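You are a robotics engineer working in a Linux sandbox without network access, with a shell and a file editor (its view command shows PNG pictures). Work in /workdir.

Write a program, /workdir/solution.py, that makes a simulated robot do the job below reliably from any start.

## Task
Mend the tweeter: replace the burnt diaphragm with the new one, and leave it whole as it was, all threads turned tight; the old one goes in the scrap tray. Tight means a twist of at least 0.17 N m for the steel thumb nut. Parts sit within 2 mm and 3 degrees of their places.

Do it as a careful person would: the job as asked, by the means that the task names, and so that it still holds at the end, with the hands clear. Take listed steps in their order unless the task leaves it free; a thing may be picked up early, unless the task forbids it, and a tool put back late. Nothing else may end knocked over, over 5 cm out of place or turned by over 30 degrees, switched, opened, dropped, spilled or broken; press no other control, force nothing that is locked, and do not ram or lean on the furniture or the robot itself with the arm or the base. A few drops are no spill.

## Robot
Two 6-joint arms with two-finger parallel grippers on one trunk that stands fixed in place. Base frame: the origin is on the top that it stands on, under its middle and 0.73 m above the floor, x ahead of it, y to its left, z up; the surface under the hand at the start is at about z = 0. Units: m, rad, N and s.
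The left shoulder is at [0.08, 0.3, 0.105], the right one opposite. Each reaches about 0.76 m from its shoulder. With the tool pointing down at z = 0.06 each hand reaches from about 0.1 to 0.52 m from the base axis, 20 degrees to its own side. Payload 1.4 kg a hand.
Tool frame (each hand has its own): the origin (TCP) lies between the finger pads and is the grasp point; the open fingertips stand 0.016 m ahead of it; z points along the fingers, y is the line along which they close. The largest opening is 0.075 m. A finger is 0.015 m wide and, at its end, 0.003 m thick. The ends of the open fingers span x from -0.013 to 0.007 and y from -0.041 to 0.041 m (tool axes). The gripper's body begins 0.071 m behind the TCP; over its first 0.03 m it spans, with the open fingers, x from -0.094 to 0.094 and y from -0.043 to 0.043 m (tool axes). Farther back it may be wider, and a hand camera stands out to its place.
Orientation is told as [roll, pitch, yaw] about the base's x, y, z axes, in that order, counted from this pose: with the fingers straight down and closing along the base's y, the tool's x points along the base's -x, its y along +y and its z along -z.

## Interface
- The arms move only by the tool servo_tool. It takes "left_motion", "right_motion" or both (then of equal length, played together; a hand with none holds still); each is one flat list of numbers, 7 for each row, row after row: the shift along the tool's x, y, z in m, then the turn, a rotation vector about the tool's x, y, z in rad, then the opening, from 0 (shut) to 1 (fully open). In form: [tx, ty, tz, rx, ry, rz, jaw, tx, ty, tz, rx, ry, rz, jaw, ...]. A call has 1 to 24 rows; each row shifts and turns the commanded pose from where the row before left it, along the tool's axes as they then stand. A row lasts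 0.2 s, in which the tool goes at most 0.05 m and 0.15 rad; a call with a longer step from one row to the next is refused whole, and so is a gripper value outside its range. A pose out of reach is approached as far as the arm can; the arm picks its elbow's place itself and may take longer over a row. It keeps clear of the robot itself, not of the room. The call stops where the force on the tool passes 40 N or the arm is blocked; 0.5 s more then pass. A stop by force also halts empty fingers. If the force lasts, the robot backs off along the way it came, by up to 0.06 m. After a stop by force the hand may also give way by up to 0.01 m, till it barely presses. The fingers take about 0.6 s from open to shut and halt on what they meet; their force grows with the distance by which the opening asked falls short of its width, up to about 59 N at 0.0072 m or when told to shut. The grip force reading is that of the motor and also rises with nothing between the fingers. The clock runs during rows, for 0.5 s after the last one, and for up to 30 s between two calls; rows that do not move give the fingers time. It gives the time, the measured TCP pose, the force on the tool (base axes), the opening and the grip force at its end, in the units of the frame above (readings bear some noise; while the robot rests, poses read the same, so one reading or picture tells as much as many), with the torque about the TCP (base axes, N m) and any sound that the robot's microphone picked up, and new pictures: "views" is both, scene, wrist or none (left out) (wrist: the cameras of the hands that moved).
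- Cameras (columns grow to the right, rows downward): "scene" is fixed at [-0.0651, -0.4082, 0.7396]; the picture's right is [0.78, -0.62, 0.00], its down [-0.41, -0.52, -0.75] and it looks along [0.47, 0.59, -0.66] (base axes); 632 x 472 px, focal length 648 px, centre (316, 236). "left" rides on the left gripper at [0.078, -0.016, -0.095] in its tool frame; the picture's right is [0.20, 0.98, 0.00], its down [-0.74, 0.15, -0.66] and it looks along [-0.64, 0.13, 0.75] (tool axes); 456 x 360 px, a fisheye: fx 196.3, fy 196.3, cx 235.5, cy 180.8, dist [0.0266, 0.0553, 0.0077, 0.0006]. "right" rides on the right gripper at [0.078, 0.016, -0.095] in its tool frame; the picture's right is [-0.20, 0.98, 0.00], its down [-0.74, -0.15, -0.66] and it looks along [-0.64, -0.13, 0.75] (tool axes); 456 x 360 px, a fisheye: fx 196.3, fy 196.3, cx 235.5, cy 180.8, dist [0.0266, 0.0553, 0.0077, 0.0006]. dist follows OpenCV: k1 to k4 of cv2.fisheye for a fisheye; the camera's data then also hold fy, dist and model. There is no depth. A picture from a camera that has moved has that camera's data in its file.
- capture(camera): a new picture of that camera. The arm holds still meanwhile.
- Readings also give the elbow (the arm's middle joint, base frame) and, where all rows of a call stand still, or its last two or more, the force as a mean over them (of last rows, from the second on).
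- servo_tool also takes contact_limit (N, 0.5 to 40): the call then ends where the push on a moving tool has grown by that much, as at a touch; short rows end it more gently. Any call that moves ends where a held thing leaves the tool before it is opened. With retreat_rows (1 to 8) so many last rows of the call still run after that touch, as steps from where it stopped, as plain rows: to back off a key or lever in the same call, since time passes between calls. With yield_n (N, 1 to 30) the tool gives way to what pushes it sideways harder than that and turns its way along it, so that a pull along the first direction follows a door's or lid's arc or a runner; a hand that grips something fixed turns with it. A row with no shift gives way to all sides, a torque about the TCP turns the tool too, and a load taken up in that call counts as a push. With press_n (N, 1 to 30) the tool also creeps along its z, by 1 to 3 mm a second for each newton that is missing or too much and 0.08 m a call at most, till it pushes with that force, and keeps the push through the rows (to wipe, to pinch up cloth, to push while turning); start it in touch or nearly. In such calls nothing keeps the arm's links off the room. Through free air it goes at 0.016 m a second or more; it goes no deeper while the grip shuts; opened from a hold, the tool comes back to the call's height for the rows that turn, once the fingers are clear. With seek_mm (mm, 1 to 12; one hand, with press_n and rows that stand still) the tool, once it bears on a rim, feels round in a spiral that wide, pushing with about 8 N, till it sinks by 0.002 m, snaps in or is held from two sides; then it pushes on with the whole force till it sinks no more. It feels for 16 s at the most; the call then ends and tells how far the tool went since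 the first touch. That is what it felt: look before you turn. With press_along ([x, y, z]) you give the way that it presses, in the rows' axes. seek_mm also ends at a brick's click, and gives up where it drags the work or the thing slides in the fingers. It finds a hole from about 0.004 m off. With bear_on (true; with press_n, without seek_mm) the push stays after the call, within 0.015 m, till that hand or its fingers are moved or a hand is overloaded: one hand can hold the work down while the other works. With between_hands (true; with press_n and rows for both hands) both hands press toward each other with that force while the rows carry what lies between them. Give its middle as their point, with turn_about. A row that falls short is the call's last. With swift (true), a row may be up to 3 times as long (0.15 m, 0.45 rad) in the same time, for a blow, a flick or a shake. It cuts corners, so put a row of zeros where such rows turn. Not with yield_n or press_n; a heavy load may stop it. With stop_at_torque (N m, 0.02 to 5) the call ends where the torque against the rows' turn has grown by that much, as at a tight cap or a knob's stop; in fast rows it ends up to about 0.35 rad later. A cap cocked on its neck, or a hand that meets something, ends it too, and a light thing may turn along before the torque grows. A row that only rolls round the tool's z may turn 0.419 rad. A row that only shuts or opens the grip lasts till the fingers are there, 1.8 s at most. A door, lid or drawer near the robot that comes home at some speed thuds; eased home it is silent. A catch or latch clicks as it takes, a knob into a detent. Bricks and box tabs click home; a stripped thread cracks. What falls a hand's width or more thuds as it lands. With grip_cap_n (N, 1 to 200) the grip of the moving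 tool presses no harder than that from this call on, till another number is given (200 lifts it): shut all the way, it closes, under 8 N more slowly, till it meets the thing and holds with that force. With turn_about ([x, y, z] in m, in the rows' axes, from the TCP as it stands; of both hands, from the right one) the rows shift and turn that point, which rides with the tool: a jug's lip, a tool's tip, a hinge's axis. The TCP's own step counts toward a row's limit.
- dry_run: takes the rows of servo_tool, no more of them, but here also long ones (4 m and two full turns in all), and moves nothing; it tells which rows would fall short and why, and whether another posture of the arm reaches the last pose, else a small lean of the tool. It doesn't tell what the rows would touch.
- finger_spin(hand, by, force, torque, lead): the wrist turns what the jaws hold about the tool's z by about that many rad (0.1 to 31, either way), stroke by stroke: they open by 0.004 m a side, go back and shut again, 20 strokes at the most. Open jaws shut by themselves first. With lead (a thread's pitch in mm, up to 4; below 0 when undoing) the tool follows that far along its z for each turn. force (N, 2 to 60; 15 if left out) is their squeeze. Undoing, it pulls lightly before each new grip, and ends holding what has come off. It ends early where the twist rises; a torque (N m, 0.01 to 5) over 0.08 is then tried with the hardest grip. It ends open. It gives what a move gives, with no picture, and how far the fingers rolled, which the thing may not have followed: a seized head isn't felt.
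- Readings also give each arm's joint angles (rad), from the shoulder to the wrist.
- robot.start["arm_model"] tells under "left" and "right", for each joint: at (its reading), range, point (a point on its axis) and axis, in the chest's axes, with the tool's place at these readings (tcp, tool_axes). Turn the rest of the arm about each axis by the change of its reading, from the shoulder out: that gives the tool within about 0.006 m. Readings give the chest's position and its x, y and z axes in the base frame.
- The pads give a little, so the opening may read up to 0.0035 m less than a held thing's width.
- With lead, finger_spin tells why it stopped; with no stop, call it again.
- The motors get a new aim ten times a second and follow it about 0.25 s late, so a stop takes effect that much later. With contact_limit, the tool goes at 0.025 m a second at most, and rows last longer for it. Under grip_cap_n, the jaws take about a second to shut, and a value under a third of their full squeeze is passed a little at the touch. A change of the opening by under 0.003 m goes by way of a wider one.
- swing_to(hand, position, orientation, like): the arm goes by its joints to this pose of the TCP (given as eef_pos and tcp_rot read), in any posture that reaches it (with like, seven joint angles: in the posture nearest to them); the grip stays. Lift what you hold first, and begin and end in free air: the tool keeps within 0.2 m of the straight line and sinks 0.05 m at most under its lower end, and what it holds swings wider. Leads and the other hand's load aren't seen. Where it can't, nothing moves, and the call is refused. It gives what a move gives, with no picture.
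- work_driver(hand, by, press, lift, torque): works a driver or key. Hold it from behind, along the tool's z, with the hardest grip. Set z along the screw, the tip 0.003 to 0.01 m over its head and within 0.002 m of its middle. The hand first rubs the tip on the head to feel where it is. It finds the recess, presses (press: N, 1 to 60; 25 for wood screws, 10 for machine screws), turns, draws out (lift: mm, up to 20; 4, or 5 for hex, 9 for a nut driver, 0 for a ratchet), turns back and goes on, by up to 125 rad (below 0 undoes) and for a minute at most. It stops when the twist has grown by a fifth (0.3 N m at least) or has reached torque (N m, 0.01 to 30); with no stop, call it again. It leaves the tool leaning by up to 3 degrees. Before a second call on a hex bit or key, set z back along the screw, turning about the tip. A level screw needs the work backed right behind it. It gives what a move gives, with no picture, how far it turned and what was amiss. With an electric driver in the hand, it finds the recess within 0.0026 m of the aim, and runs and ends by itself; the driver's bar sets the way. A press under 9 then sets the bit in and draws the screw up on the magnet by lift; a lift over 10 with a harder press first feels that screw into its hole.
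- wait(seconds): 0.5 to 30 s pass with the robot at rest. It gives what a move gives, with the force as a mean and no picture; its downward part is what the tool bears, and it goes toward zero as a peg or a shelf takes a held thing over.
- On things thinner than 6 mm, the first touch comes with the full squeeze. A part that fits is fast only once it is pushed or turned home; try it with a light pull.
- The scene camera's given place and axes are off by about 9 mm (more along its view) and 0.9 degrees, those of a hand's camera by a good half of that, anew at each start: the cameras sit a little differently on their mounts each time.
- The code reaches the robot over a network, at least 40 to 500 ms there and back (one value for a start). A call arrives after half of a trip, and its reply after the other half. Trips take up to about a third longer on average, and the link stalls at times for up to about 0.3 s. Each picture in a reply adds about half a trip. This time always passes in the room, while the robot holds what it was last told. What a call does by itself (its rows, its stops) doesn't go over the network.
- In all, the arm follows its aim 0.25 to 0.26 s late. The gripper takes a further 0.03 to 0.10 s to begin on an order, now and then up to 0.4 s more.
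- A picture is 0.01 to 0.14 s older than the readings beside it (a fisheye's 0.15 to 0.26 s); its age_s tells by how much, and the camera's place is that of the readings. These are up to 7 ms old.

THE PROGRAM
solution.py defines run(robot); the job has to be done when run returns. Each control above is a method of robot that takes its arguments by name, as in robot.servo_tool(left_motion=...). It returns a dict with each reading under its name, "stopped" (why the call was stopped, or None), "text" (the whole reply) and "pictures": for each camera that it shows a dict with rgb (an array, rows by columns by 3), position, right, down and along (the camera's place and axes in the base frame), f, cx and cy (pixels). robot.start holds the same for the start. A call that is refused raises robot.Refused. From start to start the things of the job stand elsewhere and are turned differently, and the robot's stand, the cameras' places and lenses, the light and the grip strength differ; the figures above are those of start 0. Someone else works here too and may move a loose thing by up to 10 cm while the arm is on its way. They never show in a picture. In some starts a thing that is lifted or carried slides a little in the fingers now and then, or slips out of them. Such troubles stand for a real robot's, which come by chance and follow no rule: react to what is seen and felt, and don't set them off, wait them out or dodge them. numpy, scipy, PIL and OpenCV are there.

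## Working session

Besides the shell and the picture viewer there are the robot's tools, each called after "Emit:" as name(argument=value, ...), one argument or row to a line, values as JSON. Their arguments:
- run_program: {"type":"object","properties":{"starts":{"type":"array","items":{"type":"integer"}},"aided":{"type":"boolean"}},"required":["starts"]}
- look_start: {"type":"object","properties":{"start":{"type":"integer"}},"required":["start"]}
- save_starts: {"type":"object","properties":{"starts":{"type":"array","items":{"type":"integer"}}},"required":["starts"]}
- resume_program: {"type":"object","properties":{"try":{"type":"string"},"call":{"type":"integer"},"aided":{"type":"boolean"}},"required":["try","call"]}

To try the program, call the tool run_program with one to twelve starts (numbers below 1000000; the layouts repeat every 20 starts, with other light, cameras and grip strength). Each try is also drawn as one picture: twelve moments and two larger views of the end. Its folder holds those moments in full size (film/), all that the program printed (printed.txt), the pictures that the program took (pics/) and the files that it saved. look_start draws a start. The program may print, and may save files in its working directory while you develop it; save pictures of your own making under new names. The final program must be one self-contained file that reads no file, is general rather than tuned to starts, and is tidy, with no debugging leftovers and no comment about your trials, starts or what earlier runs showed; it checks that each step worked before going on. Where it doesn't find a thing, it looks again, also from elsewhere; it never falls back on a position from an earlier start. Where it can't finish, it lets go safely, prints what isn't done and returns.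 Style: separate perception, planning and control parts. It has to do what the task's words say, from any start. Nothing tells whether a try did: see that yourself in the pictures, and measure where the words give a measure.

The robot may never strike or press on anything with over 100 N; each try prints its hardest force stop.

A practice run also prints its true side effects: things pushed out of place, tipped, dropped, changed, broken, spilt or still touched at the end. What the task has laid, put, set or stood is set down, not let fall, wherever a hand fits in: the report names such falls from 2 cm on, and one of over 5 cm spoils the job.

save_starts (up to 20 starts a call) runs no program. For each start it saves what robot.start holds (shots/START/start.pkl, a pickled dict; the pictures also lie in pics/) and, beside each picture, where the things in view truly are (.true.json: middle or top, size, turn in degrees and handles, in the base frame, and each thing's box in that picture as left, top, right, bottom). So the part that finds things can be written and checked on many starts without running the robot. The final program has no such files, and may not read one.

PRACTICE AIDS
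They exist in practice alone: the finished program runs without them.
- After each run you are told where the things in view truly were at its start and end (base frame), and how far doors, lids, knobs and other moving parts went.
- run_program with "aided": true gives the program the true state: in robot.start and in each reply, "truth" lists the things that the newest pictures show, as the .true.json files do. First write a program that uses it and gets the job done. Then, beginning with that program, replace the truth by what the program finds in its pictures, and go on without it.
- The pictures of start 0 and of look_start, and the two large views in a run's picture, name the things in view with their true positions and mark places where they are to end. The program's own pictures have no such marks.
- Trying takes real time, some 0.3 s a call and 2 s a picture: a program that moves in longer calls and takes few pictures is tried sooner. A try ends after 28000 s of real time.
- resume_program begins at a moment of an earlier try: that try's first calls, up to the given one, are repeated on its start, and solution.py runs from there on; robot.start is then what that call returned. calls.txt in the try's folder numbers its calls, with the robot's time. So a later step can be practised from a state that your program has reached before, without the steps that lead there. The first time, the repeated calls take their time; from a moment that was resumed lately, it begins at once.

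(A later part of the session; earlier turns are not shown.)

```bash
cd /workdir && cat src/a_geometry.py src/b_things.py
```

```text
import cv2
import numpy as np
from scipy import ndimage
from scipy.spatial import ConvexHull
from scipy.spatial.transform import Rotation

UP = np.array([0.0, 0.0, 1.0])
TOOL_DOWN = np.diag([-1.0, 1.0, -1.0])


class Trouble(Exception):
    """A step did not work out."""


def turn(vector):
    """Rotation matrix of a rotation vector."""
    return cv2.Rodrigues(np.asarray(vector, float))[0]


def turn_vector(matrix):
    """Rotation vector of a rotation matrix."""
    return Rotation.from_matrix(matrix).as_rotvec()


def frame(position=(0, 0, 0), axes=None):
    """Homogeneous matrix of a place and its axes."""
    result = np.eye(4)
    result[:3, 3] = position
    if axes is not None:
        u, _, v = np.linalg.svd(axes)
        result[:3, :3] = u @ v
    return result


def inverse(pose):
    result = np.eye(4)
    result[:3, :3] = pose[:3, :3].T
    result[:3, 3] = -pose[:3, :3].T @ pose[:3, 3]
    return result


def carry(pose, points):
    """Points given in the frame `pose`, told in the outer frame."""
    return np.asarray(points) @ pose[:3, :3].T + pose[:3, 3]


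def shifted(pose, shift):
    result = pose.copy()
    result[:3, 3] += shift
    return result


def upright(x, y, z, yaw=0.0):
    return frame((x, y, z), turn(UP * yaw))


def gap(target, pose):
    """Shift and rotation vector, in the outer frame, that lead from pose to target."""
    return np.r_[target[:3, 3] - pose[:3, 3], turn_vector(target[:3, :3] @ pose[:3, :3].T)]


def nudged(pose, step):
    """The pose after a step as `gap` tells it."""
    result = shifted(pose, step[:3])
    result[:3, :3] = turn(step[3:]) @ pose[:3, :3]
    return result


def hand_pose(position, yaw, lean=0.0):
    """Tool pose with the fingers down; `lean` tips them away from the camera's side."""
    return frame(position, turn(UP * yaw) @ turn((0, -lean, 0)) @ TOOL_DOWN)


def hand_yaw(pose):
    return np.arctan2(-pose[0, 1], pose[1, 1])


def hand_lean(pose):
    return np.arctan2(pose[:3, 2] @ heading(hand_yaw(pose)), -pose[2, 2])


def yaw_of(pose):
    return np.arctan2(pose[1, 0], pose[0, 0])


def between(start, end, pace, turn_pace):
    """Even steps from one pose to another, the latter included."""
    step = gap(end, start)
    count = int(np.ceil(max(norm(step[:3]) / pace, norm(step[3:]) / turn_pace, 1)))
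    return [nudged(start, step * i / count) for i in range(1, count + 1)]


def heading(angle):
    return np.array([np.cos(angle), np.sin(angle), 0.0])


def wrap(angle, period=2 * np.pi):
    return (angle + period / 2) % period - period / 2


def norm(vector, axis=None):
    return np.linalg.norm(vector, axis=axis)


def apart(place, other):
    """Distance as seen from above."""
    return norm(np.asarray(place)[..., :2] - np.asarray(other)[..., :2], -1)


class Linkage:
    """The arm's nominal kinematics, over its six real joints."""

    def __init__(self, start, side):
        model = start["arm_model"][side]
        chest = frame(start["chest position"], np.array(start["chest axes"]).T)
        self.used = [i for i, axis in enumerate(model["axis"]) if norm(axis) > 0.5]
        self.home = np.array(model["at"])[self.used]
        self.limits = np.array(model["range"])[self.used]
        self.limits[2, 0] = max(self.limits[2, 0], 0.5)  # A stretched elbow spoils the force reading.
        self.points = carry(chest, np.array(model["point"])[self.used])
        axes = np.array(model["axis"])[self.used] @ chest[:3, :3].T
        self.axes = axes / norm(axes, 1)[:, None]
        self.tool = chest @ frame(model["tcp"], np.array(model["tool_axes"]).T)

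    def chain(self, joints):
        """Tool pose, and a point on and the direction of each joint's axis."""
        pose, points, axes = np.eye(4), [], []
        for point, axis, angle in zip(self.points, self.axes, joints - self.home):
            points.append(carry(pose, point))
            axes.append(pose[:3, :3] @ axis)
            step = np.eye(4)
            step[:3, :3] = turn(axis * angle)
            step[:3, 3] = point - step[:3, :3] @ point
            pose = pose @ step
        return pose @ self.tool, np.array(points), np.array(axes)

    def solve(self, target, joints, low=-np.inf, high=np.inf):
        """Joint angles near `joints` that give the target pose, and how far they miss it.

        Where the bounds do not allow the pose, its turn gives way rather than its place.
        """
        joints, weights = np.clip(joints, low, high), np.repeat((1.0, 0.03), 3)
        for _ in range(40):
            pose, points, axes = self.chain(joints)
            error = gap(target, pose) * weights
            slopes = np.hstack([np.cross(axes, pose[:3, 3] - points), axes]) * weights
            free = np.ones(6, bool)
            for _ in range(3):
                used = slopes * free[:, None]
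                step = np.linalg.solve(used @ used.T + 1e-7 * np.eye(6), used @ error)
                free &= ~((joints <= low) & (step < 0) | (joints >= high) & (step > 0))
            if np.abs(step).max() < 1e-6:
                break
            joints = np.clip(joints + step * min(1.0, 0.3 / np.abs(step).max()), low, high)
        return joints, norm(error)

    def bearing(self, position):
        """The direction in which the arm stretches to reach a place."""
        return np.arctan2(position[1] - self.points[0][1], position[0] - self.points[0][0])


# ---------------------------------------------------------------------------------------------
# What is known of the things: sizes in metres, each from its foot
# ---------------------------------------------------------------------------------------------

class Solid:
    """A convex body. `rim` rows hold a point, its outward normal and the rim's direction."""

    def __init__(self, corners, rim=()):
        self.corners = np.asarray(corners, float)
        self.planes = np.unique(ConvexHull(self.corners).equations.round(9), axis=0)
        self.rim = np.reshape(rim, (-1, 9))

    def distance(self, points):
        return (points @ self.planes[:, :3].T + self.planes[:, 3]).max(axis=-1)

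    def meet(self, eye, rays):
        """After how many of their lengths rays from the eye enter the body, and its normal there."""
        slope = rays @ self.planes[:, :3].T
        slope = np.where(np.abs(slope) < 1e-12, 1e-12, slope)
        meeting = -(self.planes[:, :3] @ eye + self.planes[:, 3]) / slope
        entries = np.where(slope < 0, meeting, 0)
        entry, leaving = entries.max(-1), np.where(slope > 0, meeting, np.inf).min(-1)
        return np.where(entry < leaving, entry, np.inf), self.planes[entries.argmax(-1), :3]

    def crossed(self, eye, rays):
        return np.isfinite(self.meet(eye, rays)[0])


def circle(radius, z, centre=(0, 0)):
    count = max(16, int(radius * 1500))
    angles = np.arange(count) * 2 * np.pi / count
    outward = np.c_[np.cos(angles), np.sin(angles), np.zeros(count)]
    return np.hstack([np.r_[centre, z] + radius * outward, outward, np.cross(UP, outward)])


def rectangle(half, z, corner):
    rows = []
    for quarter in range(4):
        outward = heading(quarter * np.pi / 2)
        along = np.cross(UP, outward)
        reach = half[1 - quarter % 2] - corner
        rows += [np.r_[outward * half[quarter % 2] + along * step + UP * z, outward, along]
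                 for step in np.linspace(-reach, reach, int(reach / 0.004))]
    return np.array(rows)


def drum(radius, low, high, centre=(0, 0)):
    rim = np.vstack([circle(radius, low, centre), circle(radius, high, centre)])
    return Solid(rim[:, :3], rim)


def block(x_range, y_range, z_range, rim=()):
    return Solid([(x, y, z) for x in x_range for y in y_range for z in z_range], rim)


def placed(pose, rim):
    axes = pose[:3, :3].T
    return np.hstack([carry(pose, rim[:, :3]), rim[:, 3:6] @ axes, rim[:, 6:] @ axes])


class Kind:
    """A sort of thing: its bodies, those that show its colour, and how the fingers take it.

    `grip` holds the fingertips' height over its foot, and how far beyond the TCP its axis crosses
    the middle of the pads. `leans` lists the hand's leans that suit it, the best first. `waist` is
    the height of the middle of its widest part.
    """

    def __init__(self, name, solids, colour=None, coloured=None, width=0.0, grip=None, leans=()):
        self.name, self.solids, self.colour = name, solids, colour
        self.coloured = solids if coloured is None else coloured
        self.width, self.grip, self.leans = width, grip, leans
        self.outline = np.vstack([np.zeros((0, 9))] + [solid.rim for solid in self.coloured])
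        self.points = np.vstack([solid.rim[:, :3] for solid in solids])
        self.radius = norm(self.points[:, :2], 1).max()
        self.height = self.points[:, 2].max()
        self.waist = solids[0].corners[:, 2].mean()


class Thing:
    """A thing in the world. It may ride on a carrier: the magnet or the arm."""

    def __init__(self, kind, pose, carrier=None):
        self.kind, self.lost = kind, False
        self.put(pose, carrier)

    def put(self, pose, carrier=None):
        self.carrier = carrier
        self.local = pose if carrier is None else inverse(carrier.pose) @ pose

    @property
    def pose(self):
        return self.local if self.carrier is None else self.carrier.pose @ self.local

    @property
    def foot(self):
        return self.pose[:3, 3]

    @property
    def points(self):
        return carry(self.pose, self.kind.points)

    @property
    def middle(self):
        return carry(self.pose, UP * self.kind.height / 2)

    @property
    def toppled(self):
        return self.pose[2, 2] < 0.6

    @property
    def astray(self):
        """Whether it is loose, but does not stand flat on the board."""
        return self.carrier is None and (self.pose[2, 2] < 0.995 or self.foot[2] > BOARD_TOP + 0.003)

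    def depth(self, eye, points, solids=None):
        """Where lines of sight from the eye meet the thing: 1 is at the points themselves."""
        back = inverse(self.pose)
        eye, points = carry(back, eye), carry(back, points)
        return np.min([solid.meet(eye, points - eye)[0] for solid in solids or self.kind.solids], 0)

    def crossed(self, eye, points, solids=None):
        return np.isfinite(self.depth(eye, points, solids))


def resting(kind, axes, place):
    """The pose in which a thing with these axes rests with its middle over a place."""
    pose = frame(place - axes[:, 2] * kind.height / 2, axes)
    return shifted(pose, UP * (place[2] - carry(pose, kind.points)[:, 2].min()))


BOARD_TOP = 0.011
BOARD_HALF = np.array([0.1626, 0.368])
BOARD_CORNER = 0.04
BOARD_RIM = rectangle(BOARD_HALF, 0.0, BOARD_CORNER)

PLATE_TOP = 0.036
CAP_SEAT = 0.048
COVER_TOP = 0.029
STUD_TOP = 0.0763
STUD_ANGLES = np.arange(3) * 2 * np.pi / 3
STUD_PLACES = np.array([0.043 * heading(angle) for angle in STUD_ANGLES])
THREAD_PITCH = 0.0008
THREAD_LENGTH = 0.0048
TRAY_HALF = np.array([0.06, 0.048])
TRAY_WALL = 0.004
POLE_HEIGHT = 0.005

MAGNET_BODY = [drum(0.056, 0.006, 0.027), drum(0.053, 0.027, PLATE_TOP)]
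STUDS = [drum(0.0026, PLATE_TOP, STUD_TOP, place[:2]) for place in STUD_PLACES]
MAGNET = Kind("magnet", MAGNET_BODY + STUDS, "dark", MAGNET_BODY)
COVER = Kind("rear cover", [drum(0.055, 0, COVER_TOP), drum(0.015, COVER_TOP, 0.044)], "dark",
             width=0.030, grip=(0.031, 0.009), leans=(0.25, 0.32))
NUT = Kind("thumb nut", [drum(0.0123, 0.013, 0.0248), drum(0.0063, 0.003, 0.013),
                         drum(0.0085, 0, 0.003)], coloured=[],
           width=0.0245, grip=(0.0045, 0.0), leans=(0.22, 0.3, 0.1, 0.45, -0.1))
CAP = Kind("damper cap", [drum(0.0275, 0, 0.0115)], "yellow", [drum(0.0277, 0.0092, 0.0107)],
           width=0.055, grip=(0.0028, 0.011), leans=(0.12, 0.2))
DIAPHRAGM_BODY = [drum(0.028, 0.0003, 0.012), drum(0.021, 0.012, 0.018)]
NEW = Kind("new diaphragm", DIAPHRAGM_BODY, "red",
           width=0.056, grip=(0.003, 0.011), leans=(0.1, 0.17))
BURNT = Kind("burnt diaphragm", DIAPHRAGM_BODY, "brown",
             width=0.056, grip=(0.003, 0.011), leans=(0.15, 0.22))
TRAY = Kind("scrap tray",
            [block((-0.06, 0.06), (-0.048, 0.048), (0, 0.024),
                   np.vstack([rectangle(TRAY_HALF, z, 0.008) for z in (0, 0.024)]))], "yellow")

MAX_OPENING = 0.075
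FINGERTIP = np.array([0.0038, 0.0022, 0.016])
FINGER = np.array([(0.006, -0.001, 0.018), (0.006, 0.005, 0.018), (-0.008, -0.001, 0.018),
                   (-0.008, 0.005, 0.018), (0.007, -0.001, -0.06), (0.005, 0.026, -0.052),
                   (-0.08, -0.001, -0.06), (-0.08, 0.026, -0.052), (0.005, 0.026, -0.075),
                   (0.005, -0.001, -0.075)])
PALM = block((-0.1, 0), (-0.066, 0.066), (-0.3, -0.064))
HEEL = np.array([-0.094, 0.0, -0.071])
CAMERA = block((0.06, 0.098), (-0.036, 0.004), (-0.115, -0.08))


def fingers(opening):
    return [Solid((FINGER + (0, opening / 2, 0)) * (1, side, 1)) for side in (1, -1)]
```

```bash
cd /workdir && cat src/c_perception.py | head -420
```

```text
# ---------------------------------------------------------------------------------------------
# Perception
# ---------------------------------------------------------------------------------------------

class View:
    """A picture of the hand's camera, with the camera's place in the tool and in the world."""

    def __init__(self, picture, opening, mount):
        self.rgb = picture["rgb"].astype(np.float32)
        self.focal, self.lens = picture["f"], picture["dist"]
        self.centre = np.array([picture["cx"], picture["cy"]])
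        self.read = camera_pose(picture)
        self.pose, self.mount = self.read, mount
        self.opening, self.hand = opening, fingers(opening) + [PALM]
        red, green, blue = np.moveaxis(self.rgb, 2, 0)
        self.grey = (red + green + blue) / 3
        tint = (blue - red) / (blue + red + 10)
        bluish = tint >= min(0.1, tint.max())
        self.board = tint / max(np.median(tint[bluish]), 0.1)
        redness = (red - green) / (red + green + 10)
        brown = (ndimage.gaussian_filter(redness, 0.8) - np.median(redness[bluish]) - 0.12) / 0.085
        brown = np.clip(brown, 0, 1) * (brown < 2.5) * (self.grey < 0.8 * np.median(self.grey[bluish]))
        # For each colour: an image for placing edges, and one that is near 1 on that colour.
        self.cues = {"dark": (red - blue, 1 - self.board),
                     "red": (red - green, redness / 0.38),
                     "brown": (50 * brown, brown),
                     "yellow": (green - blue, (green - blue) / (green + blue + 10) / 0.55)}

    @property
    def eye(self):
        return self.pose[:3, 3]

    @property
    def tool(self):
        return self.pose @ inverse(self.mount)

    def bend(self, angle):
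        return angle * np.polyval(np.r_[self.lens[::-1], 1], angle * angle)

    def pixels(self, points):
        """Pixels of points that are told in the camera's frame."""
        radius = np.hypot(points[..., 0], points[..., 1]) + 1e-12
        scale = self.focal * self.bend(np.arctan2(radius, points[..., 2])) / radius
        return points[..., :2] * scale[..., None] + self.centre

    def project(self, points):
        return self.pixels(carry(inverse(self.pose), points))

    def rays(self, pixels):
        offset = (pixels - self.centre) / self.focal
        radius = norm(offset, -1)[..., None] + 1e-12
        table = np.linspace(0, 1.5, 3000)
        angle = np.interp(radius, self.bend(table), table)
        return np.concatenate([offset * np.sin(angle) / radius, np.cos(angle)], -1)

    def on_level(self, pixels, level):
        """The points at this height that the pixels show."""
        rays = self.rays(pixels) @ self.pose[:3, :3].T
        return self.eye + rays * (level - self.eye[2]) / np.minimum(rays[..., 2:], -1e-3)

    def sample(self, image, pixels):
        return ndimage.map_coordinates(image, [pixels[..., 1], pixels[..., 0]], order=1,
                                       mode="nearest")

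    def clear(self, pixels):
        """Which pixels lie in the picture and do not show the hand."""
        size = np.array(self.grey.shape[::-1])
        inside = (pixels > 3).all(-1) & (pixels < size - 4).all(-1)
        inside &= norm(pixels - self.centre, -1) < size[0] / 2
        rays = self.rays(pixels) @ self.mount[:3, :3].T
        return inside & ~np.any([part.crossed(self.mount[:3, 3], rays) for part in self.hand], 0)

    def plan(self, plane, half, cell):
        """A grid on a plane, as points in the world and as pixels."""
        x, y = (np.arange(-round(size / cell), round(size / cell) + 1) * cell for size in half)
        x, y = np.meshgrid(x, y, indexing="ij")
        points = carry(plane, np.stack([x, y, np.zeros_like(x)], -1))
        return points, self.project(points)

    def edges(self, rim, cue, window):
        """Seeks the edge of a colour across a rim: which rows show it, where, and the normals."""
        pixels = self.project(rim[:, :3])
        along = self.project(rim[:, :3] + 1e-4 * rim[:, 6:]) - pixels
        outward = self.project(rim[:, :3] + 1e-4 * rim[:, 3:6]) - pixels
        normals = np.c_[along[:, 1], -along[:, 0]] / (norm(along, 1)[:, None] + 1e-12)
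        normals *= np.sign((normals * outward).sum(1))[:, None]
        steps = np.arange(-window - 3, window + 3.01, 0.5)
        lines = pixels[:, None] + normals[:, None] * steps[:, None]
        fall = -2 * ndimage.gaussian_filter1d(self.sample(cue[0], lines), 1.6, axis=1, order=1)
        share = self.sample(cue[1], lines)
        score = np.where((np.roll(share, 5, 1) > 0.6) & (np.roll(share, -5, 1) < 0.5), fall, 0)
        rows, best = np.arange(len(rim)), score[:, 6:-6].argmax(1) + 6
        before, peak, after = (fall[rows, best + step] for step in (-1, 0, 1))
        fine = np.clip(0.5 * (before - after) / (before - 2 * peak + after - 1e-9), -1, 1)
        found = pixels + normals * (steps[best] + 0.5 * fine - 0.13)[:, None]
        shown = (score[rows, best] > 3) & (peak >= before) & (peak >= after)
        shown &= self.clear(pixels) & self.clear(found)
        return shown, found[shown], normals[shown]

    def outline(self, thing, others):
        """The rim points of a thing that form its outline here and that no other thing hides."""
        rim = placed(thing.pose, thing.kind.outline)
        beside = rim[:, :3] + 0.0004 * rim[:, 3:6]
        free = self.clear(self.project(beside))
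        free &= ~thing.crossed(self.eye, beside, thing.kind.coloured)
        for other in others:
            free &= ~other.crossed(self.eye, beside)
        return thing.kind.outline[free]


def camera_pose(picture):
    return frame(picture["position"], np.c_[picture["right"], picture["down"], picture["along"]])


def robust_step(residuals, state, prior, information, noise, window):
    """One robust Gauss-Newton step. Gives the new state and its information."""
    first = residuals(state)
    slopes = np.array([residuals(state + 1e-6 * unit) - first for unit in np.eye(len(state))]).T
    slopes, start = slopes * 1e6, state
    for tolerance in np.array([3, 3, 1, 1, 1, 1]) * max(window / 5, 0.4):
        error = first + slopes @ (state - start)
        weights = 1 / noise ** 2 / (1 + (error / (tolerance * np.where(noise < 0.5, 2.5, 1))) ** 2)
        total = information + slopes.T @ (slopes * weights[:, None])
        state = state - np.linalg.solve(
            total, information @ (state - prior) + slopes.T @ (weights * error))
    return state, total


def find_fingertips(view):
    """The fingertips that stand out against the board: points in the tool, and their pixels."""
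    points, pixels = [], []
    to_camera = inverse(view.mount)
    lengths, widths = np.arange(-32, 22, 0.25), np.arange(-26, 26, 0.25)
    for side in (1, -1):
        tip = (FINGERTIP + (0, view.opening / 2, 0)) * (1, side, 1)
        expected = view.pixels(carry(to_camera, tip))
        ahead = expected - view.pixels(carry(to_camera, tip + (0, side * 0.001, -0.015)))
        ahead /= norm(ahead)
        across = np.array([-ahead[1], ahead[0]])
        patch = expected + lengths[:, None, None] * ahead + widths[:, None] * across
        labels = ndimage.label(view.sample(view.board, patch) < 0.5)[0]
        if not labels[0].any():
            continue
        finger = labels == np.bincount(labels[0][labels[0] > 0]).argmax()
        end, width = np.flatnonzero(finger.any(1))[-1], finger.sum(1) * 0.25
        if not (50 <= end <= len(lengths) - 12 and 2.5 < width[end - 16] < 10
                and 6 < width[end - 48] < 17):
            continue
        warmth = view.sample(view.cues["dark"][0], patch)
        middle = int(np.flatnonzero(finger[end - 8]).mean())
        beyond = warmth[end + 8:end + 12, max(middle - 8, 0):middle + 8]
        level = (np.median(beyond) + np.median(warmth[end - 48][finger[end - 48]])) / 2
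        labels = ndimage.label(warmth > level)[0]
        finger = labels == labels[end - 16, int(np.flatnonzero(finger[end - 16]).mean())]
        end = np.flatnonzero(finger.any(1))[-1]
        if 12 < end <= len(lengths) - 4:
            middle = np.nonzero(finger[end - 12:end - 5])[1].mean()
            points.append(tip)
            pixels.append(expected + lengths[end] * ahead + (widths[0] + 0.25 * middle) * across)
    return np.reshape(points, (-1, 3)), np.reshape(pixels, (-1, 2))


class Calibration:
    """Tells where the tool truly is. A Kalman filter learns the arm's errors from the pictures.

    The world is tied to the board as it is first seen. The state holds the joints' offsets, their
    sag, the base's shift and tilt, the camera's mounting, the tweeter's place, and the joints'
    play, which is new in every picture.
    """

    OFFSETS, SAG, SHIFT, TILT = slice(0, 6), slice(6, 9), slice(9, 12), slice(12, 14)
    MOUNT, TWEETER, PLAY = slice(14, 20), slice(20, 22), slice(22, 28)
    SPREAD = np.r_[0.06, 0.02, 0.02, 0.06, 0.04, 0.04, 0.01, 0.02, 0.02, 0.03, 0.03, 0.015,
                   0.01, 0.02, [0.006] * 3, [0.01] * 3, 0.02, 0.02, [0.0015] * 3, [0.002] * 3]

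    def __init__(self, start):
        self.linkage = Linkage(start, "left")
        self.told_mount = inverse(self.linkage.tool) @ camera_pose(start["pictures"]["left"])
        self.reset()

    def reset(self):
        self.state = np.zeros(len(self.SPREAD))
        self.state[self.SAG] = 0.015, 0.04, 0.01
        self.covariance = np.diag(self.SPREAD ** 2)

    def levers(self, joints):
        tool, points, axes = self.linkage.chain(joints)
        moments = np.cross(UP, (points[5] + tool[:3, 3]) / 2 - points[1:4])
        return (moments * axes[1:4]).sum(1) - (0.4, 0.27, 0.04)

    def twist(self, state, levers):
        return state[self.OFFSETS] + state[self.PLAY] + np.r_[0, state[self.SAG] * levers, 0, 0]

    def base(self, state):
        return frame(state[self.SHIFT], turn(np.r_[state[self.TILT], 0]))

    def mount(self, state=None):
        return nudged(self.told_mount, (self.state if state is None else state)[self.MOUNT])

    def tool(self, joints, state=None, levers=None):
        """The true pose of the tool at these joint readings."""
        state = self.state if state is None else state
        levers = self.levers(joints) if levers is None else levers
        return self.base(state) @ self.linkage.chain(joints + self.twist(state, levers))[0]

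    def joints(self, target, near):
        """The readings that bring the tool to a pose or near it, and their room to the limits."""
        target, joints = inverse(self.base(self.state)) @ target, near
        for _ in range(2):
            twist = self.twist(self.state, self.levers(joints))
            low = self.linkage.limits[:, 0] + np.maximum(twist, 0) + 0.03
            high = self.linkage.limits[:, 1] + np.minimum(twist, 0) - 0.03
            true, miss = self.linkage.solve(target, joints + twist, low, high)
            joints = true - twist
        return joints, np.minimum(true - low, high - true).min() - miss

    def forget(self, part):
        self.covariance[part], self.covariance[:, part] = 0, 0
        self.covariance[part, part] = np.diag(self.SPREAD[part] ** 2)

    def absorb(self, view, near, board, tweeter, others, windows, tips=False, cue=None):
        """Learns from a picture and gives it its true pose. Tells the share of edges that agree.

        `tweeter` lists the magnet and what is fixed on it, `others` the things that hide edges.
        """
        joints = self.linkage.solve(view.read @ inverse(self.told_mount), near)[0]
        levers = self.levers(joints)
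        self.forget(self.PLAY)
        self.state = np.r_[self.state[:self.PLAY.start], np.zeros(6)]
        self.covariance[self.TWEETER, self.TWEETER] += np.eye(2) * 0.00005 ** 2
        prior, state, information = self.state, self.state, np.linalg.inv(self.covariance)
        tip_points, tip_pixels = find_fingertips(view) if tips else (np.zeros((0, 3)), 0)
        edge = placed(board, BOARD_RIM) * np.r_[1, 1, 1, -1, -1, -1, 1, 1, 1]

        def camera(x):
            return self.tool(joints, x, levers) @ self.mount(x)

        def residuals(x):
            points = rim[:, :3] + np.outer(rides, np.r_[(x - prior)[self.TWEETER], 0])
            across = ((view.pixels(carry(inverse(camera(x)), points)) - found) * normals).sum(1)
            at_tips = view.pixels(carry(inverse(self.mount(x)), tip_points)) - tip_pixels
            return np.r_[across, at_tips.ravel()]

        for window in windows:
            view.pose, view.mount = camera(state), self.mount(state)
            free = view.clear(view.project(edge[:, :3]))
            for thing in tweeter + others:
                free &= ~thing.crossed(view.eye, edge[:, :3])
            rim = np.vstack([edge[free]] + [
                placed(thing.pose, view.outline(thing, [t for t in tweeter + others if t != thing]))
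                for thing in tweeter])
            sought = rides = np.arange(len(rim)) >= free.sum()
            moved = rim.copy()
            moved[rides, :2] += (state - prior)[self.TWEETER]
            shown, found, normals = view.edges(moved, cue or view.cues["dark"], window)
            rim, rides = rim[shown], rides[shown]
            noise = np.r_[np.full(len(rim), 0.6), np.full(2 * len(tip_points), 0.4)]
            state, total = robust_step(residuals, state, prior, information, noise, window)
        self.state, self.covariance = state, np.linalg.inv(total)
        view.pose, view.mount = camera(state), self.mount(state)
        error = np.abs(residuals(state))
        agree = error[:len(rim)] < 1
        view.board_support = (agree & ~rides).sum(), (~sought).sum()
        view.tweeter_support = (agree & rides).sum(), sought.sum()
        return (state - prior)[self.TWEETER]


def board_cue(view):
    """A cue whose only edge is the outer one of the largest blue patch."""
    blue = ndimage.binary_opening(ndimage.gaussian_filter(view.board, 1) > 0.5, iterations=2)
    labels = ndimage.label(blue)[0]
    if not labels.any():
        return None
    patch = ndimage.binary_fill_holes(labels == np.bincount(labels[labels > 0]).argmax())
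    return -50.0 * patch, 1.0 - patch


def find_board(view, cue):
    """A rough pose of the board, from its patch as it lies on the table."""
    points, pixels = view.plan(upright(*view.eye[:2], BOARD_TOP), (0.75, 0.75), 0.008)
    patch = points[(view.sample(cue[1], pixels) < 0.5) & view.clear(pixels)]
    if len(patch) < 1000:
        return None
    centre, size, angle = cv2.minAreaRect(patch[:, :2].astype(np.float32))
    yaw = np.radians(angle) + (np.pi / 2 if size[0] > size[1] else 0)
    return upright(*centre, BOARD_TOP, wrap(yaw, np.pi))


def disc(radius, cell, inner=-1.0):
    steps = np.arange(-int(radius / cell), int(radius / cell) + 1) * cell
    distance = np.hypot(steps[:, None], steps)
    return ((distance <= radius) & (distance > inner)).astype(np.float32)


def colour_patches(view, kind, board, others, level=BOARD_TOP, margin=0.0, on=None):
    """Places at a level where a thing of this colour and size seems to stand, each with a score.

    They lie `on` a given thing, or else on the board or up to `margin` in front of it or behind it.
    """
    cell, height = 0.003, kind.height / 2
    points, pixels = view.plan(shifted(board, UP * (level + height - BOARD_TOP)),
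                               BOARD_HALF + (margin, 0), cell)
    if kind is NUT:
        colour, seen = standout(view, pixels, board, others)
        bare, colour, seen = colour < 0.3, colour > 0.5, seen > 0
    else:
        seen = view.clear(pixels)
        for other in others:
            seen &= ~other.crossed(view.eye, points)
        bare = view.sample(view.board, pixels) > 0.5
        colour = view.sample(view.cues[kind.colour][1], pixels) > 0.65
    outside = beyond_board(board, view.on_level(pixels, BOARD_TOP))
    if kind.colour == "dark":
        seen &= outside < -0.004
        for name in ("red", "yellow"):
            colour &= view.sample(view.cues[name][1], pixels) < 0.6

    def share(mask, kernel):
        return cv2.filter2D((mask & seen).astype(np.float32), -1, kernel / kernel.sum())

    inner, outer = disc(kind.radius, cell), disc(kind.radius * 1.9, cell, kind.radius * 1.4)
    score = share(colour, inner) - share(bare, inner) - share(colour, outer)
    score *= (outside < margin - 0.01 if on is None
              else apart(points, on.foot) < on.kind.radius + 0.8 * kind.radius)
    patches = []
    while score.max() > 0.25 and len(patches) < 6:
        near = apart(points, points.reshape(-1, 3)[score.argmax()]) < 1.5 * kind.radius
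        patches.append((points[near & (score > score.max() - 0.03)].mean(0) - UP * height, score.max()))
        score[near] = 0
    return patches


def ring_samples(image, radius, cell, count):
    """For each cell of a grid, the values on a circle round it, with the circle's last."""
    shifts = [radius / cell * heading(angle) for angle in np.arange(count) * 2 * np.pi / count]
    return np.stack([cv2.warpAffine(image, np.float32([[1, 0, -x], [0, 1, -y]]), image.shape[::-1],
                                    borderMode=cv2.BORDER_REPLICATE) for x, y, _ in shifts], -1)


def ring_contrast(image, radius, cell, count):
    return (ring_samples(image, radius + 0.0009, cell, count)
            - ring_samples(image, radius - 0.0009, cell, count))


def nut_response(shade, cell, edge=0.0123, even=0.008):
    """High in the middle of a disc that has a dark bore, an edge at one radius and none at another."""
    core = cv2.GaussianBlur(shade, (0, 0), 0.0009 / cell)
    around = np.sort(ring_samples(core, 0.0052, cell, 12), -1)
    bore = np.clip(around[..., 1] - core, 0, 0.35)
    bore += 0.3 * np.clip(ring_contrast(shade, 0.0025, cell, 12), -0.1, 0.5).mean(-1)
    wanted, unwanted = (np.minimum(np.abs(ring_contrast(shade, radius, cell, 24)), 0.3).mean(-1)
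                        for radius in (edge, even))
    return bore + 1.5 * (wanted - unwanted)


def flange_response(shade, cell):
    """High in the middle of a nut that stands on its head."""
    return nut_response(shade, cell, 0.0085, 0.0123)


def hole_response(shade, cell):
    """High in the middle of a stud hole in an even surface, whatever shows through the hole."""
    edge = np.minimum(np.abs(ring_contrast(shade, 0.0028, cell, 16)), 0.35).mean(-1)
    outside = np.minimum(np.abs(ring_contrast(shade, 0.0055, cell, 16)), 0.35).mean(-1)
    return 2 * (edge - outside)


def find_mark(view, plane, reach, response, doubt=0.0):
    """The best answer to a filter on a plane, within reach of its origin: pixel and score.

    An answer at the end of the reach has to be better by `doubt` than one in the middle.
    """
    cell = 0.0004 if reach < 0.02 else 0.0007
    points, pixels = view.plan(plane, (reach + 0.014,) * 2, cell)
    score = response(np.log(view.sample(view.grey, pixels) + 8).astype(np.float32), cell)
    score = cv2.GaussianBlur(score, (0, 0), 0.8)
    offset = norm(points - plane[:3, 3], -1) / reach
    allowed = (offset < 1) & view.clear(pixels)
    row, column = np.unravel_index(np.where(allowed, score - doubt * offset, -9).argmax(), score.shape)
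    if not allowed[row, column]:
        return None, 0.0
    near = np.s_[row - 2:row + 3, column - 2:column + 3]
    weights = np.maximum(score[near] - 0.9 * score[row, column], 0)[..., None] + 1e-12
    return (pixels[near] * weights).sum((0, 1)) / weights.sum(), score[row, column]


def find_holes(view, cover, reach):
    """The cover's stud holes on the camera's side, as marks: view, point of the cover, pixel."""
    toward, holes = carry(inverse(cover.pose), view.eye)[:2], []
    for place in STUD_PLACES:
        if place[:2] @ toward > -0.3 * norm(place) * norm(toward):
            point = place + UP * COVER_TOP
            pixel, score = find_mark(view, cover.pose @ frame(point), reach, hole_response)
            if score > 0.35:
                holes.append((view, point, pixel))
    return holes


def find_bore(view, nut, reach):
    """The pixel of the bore in the upper end of a standing nut, and its score."""
    if nut.toppled:
        return find_mark(view, nut.pose, reach, flange_response, 14 * reach)
    return find_mark(view, nut.pose @ frame(UP * NUT.height), reach, nut_response, 14 * reach)


def match_standing(view, nut, reach):
    """The middle of a nut that stands on a known level near its place, and the score of its bore."""
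    pixel, score = find_bore(view, nut, reach)
    if pixel is None:
        return nut.middle, 0.0
    return view.on_level(pixel, nut.middle[2] + NUT.height / 2) - UP * NUT.height / 2, score


def beyond_board(board, points):
    """How far points lie outside the board's edge; below zero they lie over it."""
    over = np.abs(carry(inverse(board), points)[..., :2]) - BOARD_HALF + BOARD_CORNER
    return norm(np.maximum(over, 0), -1) + np.minimum(over.max(-1), 0) - BOARD_CORNER
```

```bash
cd /workdir && cat src/c_perception.py | tail -n +421
```

```text
def standout(view, pixels, board, others):
    """How much pixels differ from the plain surface behind them, and where that can be told."""
    points = view.on_level(pixels, BOARD_TOP)
    beyond, free = beyond_board(board, points), view.clear(pixels)
    surfaces = []
    for other in sorted(others, key=lambda thing: (thing.kind is TRAY, -thing.middle[2])):
        covered = other.crossed(view.eye, points)
        if other.kind in (COVER, TRAY):
            surfaces.append(ndimage.binary_erosion(covered, iterations=2, border_value=1) & free)
        free &= ~ndimage.binary_dilation(covered)
    surfaces += [free & (beyond < -0.002), free & (beyond > 0.012) & (beyond < 0.12)]
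    red, green, blue = (np.log(view.sample(view.rgb[..., i], pixels) + 8) for i in range(3))
    hue, shade = np.stack([red - blue, green - (red + blue) / 2], -1), (red + green + blue) / 3
    result = np.zeros(free.shape, np.float32)
    for surface in [surface for surface in surfaces if surface.any()]:
        usual = np.median(hue[surface], axis=0)
        result[surface] = (norm(hue[surface] - usual, -1) / np.clip(norm(usual), 0.3, 0.8)
                           + np.maximum(shade[surface] - np.median(shade[surface]) - 0.25, 0))
    for name in ("red", "yellow"):
        result *= view.sample(view.cues[name][1], pixels) < 0.55
    return np.minimum(result, 1), np.any(surfaces, 0).astype(np.float32)


def steel_look(view, thing, pixels):
    """How much a steel thing would stand out: fully where it mirrors the room, else a little."""
    eye = carry(inverse(thing.pose), view.eye)
    rays = view.rays(pixels) @ view.pose[:3, :3].T @ thing.pose[:3, :3]
    nearest, look = np.full(rays.shape[:-1], np.inf), np.zeros(rays.shape[:-1], np.float32)
    for solid in thing.kind.solids:
        depth, normals = solid.meet(eye, rays)
        mirrored = rays - 2 * (rays * normals).sum(-1, keepdims=True) * normals
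        look = np.where(depth < nearest, np.where(mirrored @ thing.pose[2, :3] > 0, 1, 0.4), look)
        nearest = np.minimum(depth, nearest)
    return cv2.GaussianBlur(look.astype(np.float32), (0, 0), 0.8)


def match_lying(view, nut, reach, board, others):
    """The middle of a nut that lies near its place as it is turned, and the share that bears it out."""
    scale = view.focal / norm(nut.middle - view.eye)
    size, margin = int(0.021 * scale), int(reach * scale) + 1
    steps = np.arange(-size - margin, size + margin + 1)
    pixels = np.stack(np.meshgrid(steps, steps), -1) + view.project(nut.middle)
    seen, known = standout(view, pixels, board, others)
    look = steel_look(view, nut, pixels[margin:-margin, margin:-margin])
    gain = (cv2.matchTemplate(2 * seen, look, cv2.TM_CCORR)
            - cv2.matchTemplate(known, look * look, cv2.TM_CCORR))
    row, column = np.unravel_index(gain.argmax(), gain.shape)
    around = seen[row:row + 2 * size + 1, column:column + 2 * size + 1] * (look < 0.01)
    return (view.on_level(pixels[row + size, column + size], nut.middle[2]),
            gain.max() / ((look * look).sum() + 1e-9) - 1.5 * around.mean())


def fit(views, thing, spread, others, windows, marks=(), axes=np.eye(3), pivot=0.0):
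    """The thing's pose that fits its outline and marks best, and the share that bears it out.

    `spread` tells how far it may have shifted along and turned about `axes`; it turns about the
    point that lies `pivot` above its foot.
    """
    state, information = np.zeros(6), np.diag(1 / np.square(spread))
    middle = thing.pose @ frame(UP * pivot)
    colour = "dark" if thing.kind in (NUT, TRAY) else thing.kind.colour

    def pose(x):
        return nudged(middle, np.r_[axes @ x[:3], axes @ x[3:]]) @ frame(-UP * pivot)

    def residuals(x):
        now = pose(x)
        return np.concatenate(
            [((view.project(carry(now, rim[:, :3])) - found) * normals).sum(1)
             for view, rim, found, normals in edges]
            + [view.project(carry(now, point)) - pixel for view, point, pixel in marks])

    for window in windows:
        edges, sought = [], 0
        for view in views:
            outline = view.outline(Thing(thing.kind, pose(state)), others)
            shown, found, normals = view.edges(placed(pose(state), outline), view.cues[colour], window)
            edges.append((view, outline[shown], found, normals))
            sought += max(len(outline), 40 if thing.kind is TRAY else 24)
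        count = sum(len(rim) for _, rim, _, _ in edges)
        noise = np.r_[np.full(count, 0.6), np.full(2 * len(marks), 0.3)]
        state = robust_step(residuals, state, np.zeros(6), information, noise, window)[0]
    agree = np.abs(residuals(state)) < 1
    return pose(state), (agree[:count].sum() + 6 * agree[count:].reshape(-1, 2).all(1).sum()) / sought


class Scene:
    """What is known of the board and the things on it, kept up to date from the pictures."""

    def __init__(self, calibration):
        self.calibration = calibration
        self.board = self.magnet = self.tray = None
        self.things = []
        self.stud_turns = []

    def add(self, kind, pose, carrier=None):
        self.things.append(Thing(kind, pose, carrier))
        return self.things[-1]

    def seat(self, kind, stud=0):
        """The place of a part in the tweeter."""
        if kind is NUT:
            return self.magnet.pose @ frame(STUD_PLACES[stud] + UP * (PLATE_TOP + COVER_TOP))
        return self.magnet.pose @ frame(UP * (CAP_SEAT if kind is CAP else PLATE_TOP))

    def besides(self, thing):
        return [other for other in [self.magnet] + self.things
                if other is not thing and not other.lost]

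    def free_studs(self, nut):
        """The studs that no other nut is on."""
        taken = [other.foot for other in self.besides(nut) if other.carrier is self.magnet]
        return [stud for stud in range(3)
                if all(apart(self.seat(NUT, stud)[:3, 3], foot) > 0.01 for foot in taken)]

    def fixed(self):
        """The bodies that make the tweeter's outline."""
        return [self.magnet] + [thing for thing in self.things
                                if thing.kind is COVER and thing.carrier is self.magnet]

    def ground(self, place):
        """The height of what lies under a place: the tray's floor, the board or the table."""
        tray = self.tray
        if not tray.lost and (np.abs(carry(inverse(tray.pose), place)[:2]) < TRAY_HALF).all():
            return BOARD_TOP + TRAY_WALL
        return BOARD_TOP if beyond_board(self.board, place) < 0 else 0.0

    def observe(self, view, joints, windows=(8, 4, 2.5, 2), tips=False):
        """Gives a picture its true pose, from the edges of the board and the tweeter."""
        fixed = [] if self.magnet.lost else self.fixed()
        loose = [thing for thing in self.besides(None) if thing not in fixed]
        shift = self.calibration.absorb(view, joints, self.board, fixed, loose, windows, tips)
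        self.magnet.put(shifted(self.magnet.pose, np.r_[shift, 0]))

    def find_board(self, view, joints):
        """Ties the world to the board. Tells whether the picture shows it."""
        calibration, cue = self.calibration, board_cue(view)
        view.pose = told = calibration.tool(joints) @ calibration.mount()
        board = find_board(view, cue) if cue else None
        if board is None:
            return False
        calibration.absorb(view, joints, board, [], [], (50, 30, 16, 8), cue=cue)
        board = told @ inverse(view.pose) @ board
        board = upright(*board[:2, 3], BOARD_TOP, yaw_of(board))
        calibration.reset()
        calibration.absorb(view, joints, board, [], [], (50, 30, 16, 8), cue=cue)
        calibration.absorb(view, joints, board, [], [], (4, 2.5, 2))
        if not borne_out(view.board_support):
            calibration.reset()
            return False
        self.board = board
        return True

    def find_tweeter(self, view, joints):
        """Looks for the tweeter, which is closed at first. Tells whether the picture shows it."""
        closed = self.magnet is None or len(self.fixed()) > 1
        yaw = yaw_of(self.board if self.magnet is None else self.magnet.pose)
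        loose = [thing for thing in self.things if thing.carrier is not self.magnet]
        level = BOARD_TOP if closed else -0.005
        for place, _ in colour_patches(view, MAGNET, self.board, loose, level):
            pose = upright(*place[:2], BOARD_TOP, yaw)
            body, cover = Thing(MAGNET, pose), Thing(COVER, shifted(pose, UP * PLATE_TOP))
            before = self.calibration.state, self.calibration.covariance.copy()
            self.calibration.forget(Calibration.TWEETER)
            shift = self.calibration.absorb(view, joints, self.board, [body, cover][:1 + closed],
                                            loose, (22, 14, 8, 4, 2.5, 2))
            if borne_out(view.tweeter_support):
                self.magnet = self.magnet or body
                self.magnet.put(shifted(pose, np.r_[shift, 0]))
                self.magnet.lost = False
                return True
            self.calibration.state, self.calibration.covariance = before
        return False

    def find_studs(self, view):
        """Refines the tweeter's turn from the bores of the nuts that sit on it."""
        top = PLATE_TOP + COVER_TOP + NUT.height
        if not self.stud_turns:
            pixels = [find_mark(view, self.magnet.pose @ frame(UP * top), 0.055, nut_response)]
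        else:
            pixels = [find_mark(view, self.magnet.pose @ frame(place + UP * top), 0.008,
                                nut_response) for place in STUD_PLACES]
        for pixel in [pixel for pixel, score in pixels if score > 0.5]:
            place = view.on_level(pixel, BOARD_TOP + top) - self.magnet.foot
            if abs(norm(place[:2]) - norm(STUD_PLACES[0])) < 0.003:
                known = yaw_of(self.magnet.pose)
                turned = wrap(np.arctan2(place[1], place[0]) - known, STUD_ANGLES[1])
                self.stud_turns.append(known + turned)
        if self.stud_turns:
            self.magnet.put(upright(*self.magnet.foot, np.median(self.stud_turns)))

    def hiders(self, thing):
        """The things that would spoil this one's outline."""
        return [other for other in self.besides(thing) if thing.kind not in (NEW, CAP, BURNT)
                or other.points[:, 2].max() > thing.points[:, 2].max() + 0.001
                and other.kind is not MAGNET]

    def match(self, views, thing, reach, free=False):
        """The pose of a resting thing within reach of its place, and the share that bears it out.

        Only a `free` one may also rest higher or lower, or be tilted otherwise, than it is thought to.
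        """
        kind, others = thing.kind, self.hiders(thing)
        spread = np.r_[2 * reach, 2 * reach, (0.02, 0.3, 0.3) if free else (2e-4, 2e-3, 2e-3), 0.3]
        windows = [window for window in (30, 16) if window < 1600 * reach] + [10, 5, 2.5, 2]
        if kind is TRAY:
            starts = [(thing.pose @ upright(0, 0, 0, eighths * np.pi / 4), []) for eighths in range(4)]
        elif kind is COVER:
            pose = fit(views, thing, spread, others, windows, pivot=kind.waist)[0]
            turns = [pose @ upright(0, 0, 0, turned) for turned in (0, 0.7, -0.7)[:1 + 2 * free]]
            starts = [(start, [hole for view in views
                               for hole in find_holes(view, Thing(COVER, start), reach)])
                      for start in turns]
            windows = windows[-3:]
        else:
            starts = [(thing.pose, [])]
        return max((fit(views, Thing(kind, start), spread, others, windows, holes, pivot=kind.waist)
                    for start, holes in starts), key=lambda result: result[1])

    def match_nut(self, views, nut, reach):
        """The pose of a nut that rests near its place as it is thought to, and how well it shows."""
        if abs(nut.pose[2, 2]) > 0.6:
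            found = [match_standing(view, nut, reach) for view in views]
        else:
            found = [match_lying(view, nut, reach, self.board, self.besides(nut)) for view in views]
        middles, scores = np.array([middle for middle, _ in found]), [score for _, score in found]
        discord = max(norm(middles[0] - middles[-1]) - 0.004, 0)
        return shifted(nut.pose, middles.mean(0) - nut.middle), np.mean(scores) - 50 * discord

    def locate(self, view, thing, reach=0.008):
        """The pose of a thing that rests within reach of where it is thought to be, or None."""
        if thing.kind is NUT:
            pose, score = self.match_nut([view], thing, reach)
            return pose if score > 0.45 else None
        pose, support = self.match([view], thing, reach)
        return pose if support > 0.52 else None

    def gauge(self, view, nut, height):
        """The pose of an upright nut whose foot is at a known height, or None."""
        guess = Thing(NUT, shifted(nut.pose, UP * (height - nut.foot[2])))
        pose, score = self.match_nut([view], guess, 0.01)
        return pose if score > 0.12 else None

    def in_hand(self, view, thing, tool):
        """The pose of a held thing, which may have slid or swung between the pads, or None."""
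        spread, marks = np.r_[0.001, 0.0005, 0.003, 0.01, 0.05, 0.02], []
        if thing.kind is NUT:
            pixel, score = find_bore(view, thing, 0.016)
            marks = [(view, UP * NUT.height, pixel)] if score > 0.12 else []
        elif thing.kind is COVER and thing.foot[2] > BOARD_TOP + 0.05:
            marks = find_holes(view, thing, 0.008)
        pose, support = fit([view], thing, spread, self.hiders(thing), (10, 5, 2.5, 2), marks,
                            turn(UP * hand_yaw(tool)), thing.kind.grip[0] + 0.005)
        return pose if support >= (0.2 if thing.kind is NUT else 0.5) else None

    # Seeking what is lost

    def find_on_stud(self, view, nut):
        """Looks for a nut on the studs that no other nut is known to be on."""
        for stud in self.free_studs(nut):
            guess = Thing(NUT, shifted(self.seat(NUT, stud), UP * THREAD_LENGTH / 2))
            if find_bore(view, guess, 0.004)[1] > 0.5:
                nut.put(shifted(guess.pose, UP * THREAD_LENGTH / 2), self.magnet)
                return True
        return False

    def find_in_tray(self, view, thing):
        """Looks in the tray for a patch of the thing's size that is neither tray nor board."""
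        cell, height = 0.002, thing.kind.height / 2
        points, pixels = view.plan(shifted(self.tray.pose, UP * (TRAY_WALL + height)), TRAY_HALF, cell)
        foreign = (view.clear(pixels) & (view.sample(view.cues["yellow"][1], pixels) < 0.45)
                   & (view.sample(view.board, pixels) < 0.5))
        kernel = disc(0.8 * thing.kind.radius, cell)
        share = cv2.filter2D(foreign.astype(np.float32), -1, kernel / kernel.sum(),
                             borderType=cv2.BORDER_CONSTANT)
        if share.max() < 0.75:
            return False
        thing.put(upright(*(points[share > share.max() - 0.05].mean(0) - UP * height)), self.tray)
        return True

    def find_tray(self, view):
        matches = [self.match([view], guess, 0.015) for guess in self.guesses(view, self.tray)]
        pose, support = max(matches, key=lambda result: result[1], default=(None, 0))
        if support > 0.52:
            self.tray.put(pose)
        return support > 0.52

    def find(self, view, thing, joints):
        """Finds what one picture is enough for: the tweeter, the tray, and parts that are on them."""
        if thing is self.magnet:
            return self.find_tweeter(view, joints)
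        if thing is self.tray:
            return self.find_tray(view)
        return (thing.kind is NUT and self.find_on_stud(view, thing)
                or thing.kind is BURNT and self.find_in_tray(view, thing))

    def guesses(self, view, thing, margin=0.0):
        """Where a picture seems to show a lost thing, as upright things, the likeliest first."""
        kind, known = thing.kind, self.besides(thing)
        patches = [(np.r_[place[:2], self.ground(place)], score)
                   for place, score in colour_patches(view, kind, self.board, known, margin=margin)]
        if kind is NUT:
            for cover in [other for other in known if other.kind is COVER]:
                level = cover.foot[2] + COVER_TOP
                patches += [(place, score + 0.2) for place, score
                            in colour_patches(view, kind, self.board, known, level, on=cover)]
        elif kind is not TRAY:
            loose = [other for other in known if self.magnet not in (other, other.carrier)]
            for level in (0.025, 0.055):
                patches += colour_patches(view, kind, self.board, loose, level, on=self.magnet)
        patches.sort(key=lambda patch: 2 * max(apart(patch[0], thing.middle), 0.1) - patch[1])
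        return [Thing(kind, upright(*place)) for place, _ in patches]

    def identify_nut(self, views, guess):
        """A standing nut is told by the rings round its bore, a lying one by its whole look."""
        known = [other.middle for other in self.besides(None) if other.kind is NUT]

        def match(tilt, yaw, place, reach):
            axes = turn(UP * yaw) @ turn((0, tilt, 0))
            nut = Thing(NUT, resting(NUT, axes, np.r_[place[:2], guess.foot[2]]))
            pose, score = self.match_nut(views, nut, reach)
            nut.put(pose)
            return score * all(norm(nut.middle - other) > 0.018 for other in known), yaw, nut

        def best(matches):
            return max(matches, key=lambda result: result[0])

        score, _, nut = best(match(tilt, 0, guess.foot, reach)
                             for tilt in (0, np.pi) for reach in (0.012, 0.025))
        if score > 0.55:
            return nut.pose
        _, yaw, nut = best(match(np.pi / 2, step * np.pi / 8, guess.foot, 0.02) for step in range(16))
        score, _, nut = best(match(np.pi / 2, yaw + step * 0.08, nut.middle, 0.005)
                             for step in range(-3, 4))
        return nut.pose if score > 0.4 else None

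    def identify(self, views, guess):
        """The pose of a thing that two close views show near a guess, however it rests, or None."""
        kind = guess.kind
        if kind is NUT:
            return self.identify_nut(views, guess)
        tilts = [np.zeros(3)] + [0.6 * heading(quarters * np.pi / 2) for quarters in range(4)]
        starts = [Thing(kind, resting(kind, turn(tilt), guess.foot)) for tilt in tilts]
        pose, support = max((self.match(views, start, 0.02, free=True) for start in starts),
                            key=lambda result: result[1])
        seat = self.seat(kind)[:3, 3]
        ground = seat[2] if norm(pose[:3, 3] - seat) < 0.005 else self.ground(pose[:3, 3])
        lowest = Thing(kind, pose).points[:, 2].min() - ground
        if support < 0.52 or lowest < -0.008:
            return None
        if pose[2, 2] > 0.98 and lowest < 0.004:
            flat, share = self.match(views, Thing(kind, upright(*pose[:2, 3], ground, yaw_of(pose))), 0.005)
            return flat if share > 0.85 * support else pose
        return pose


def borne_out(support):
    agree, sought = support
    return agree >= max(20, 0.5 * sought)
```

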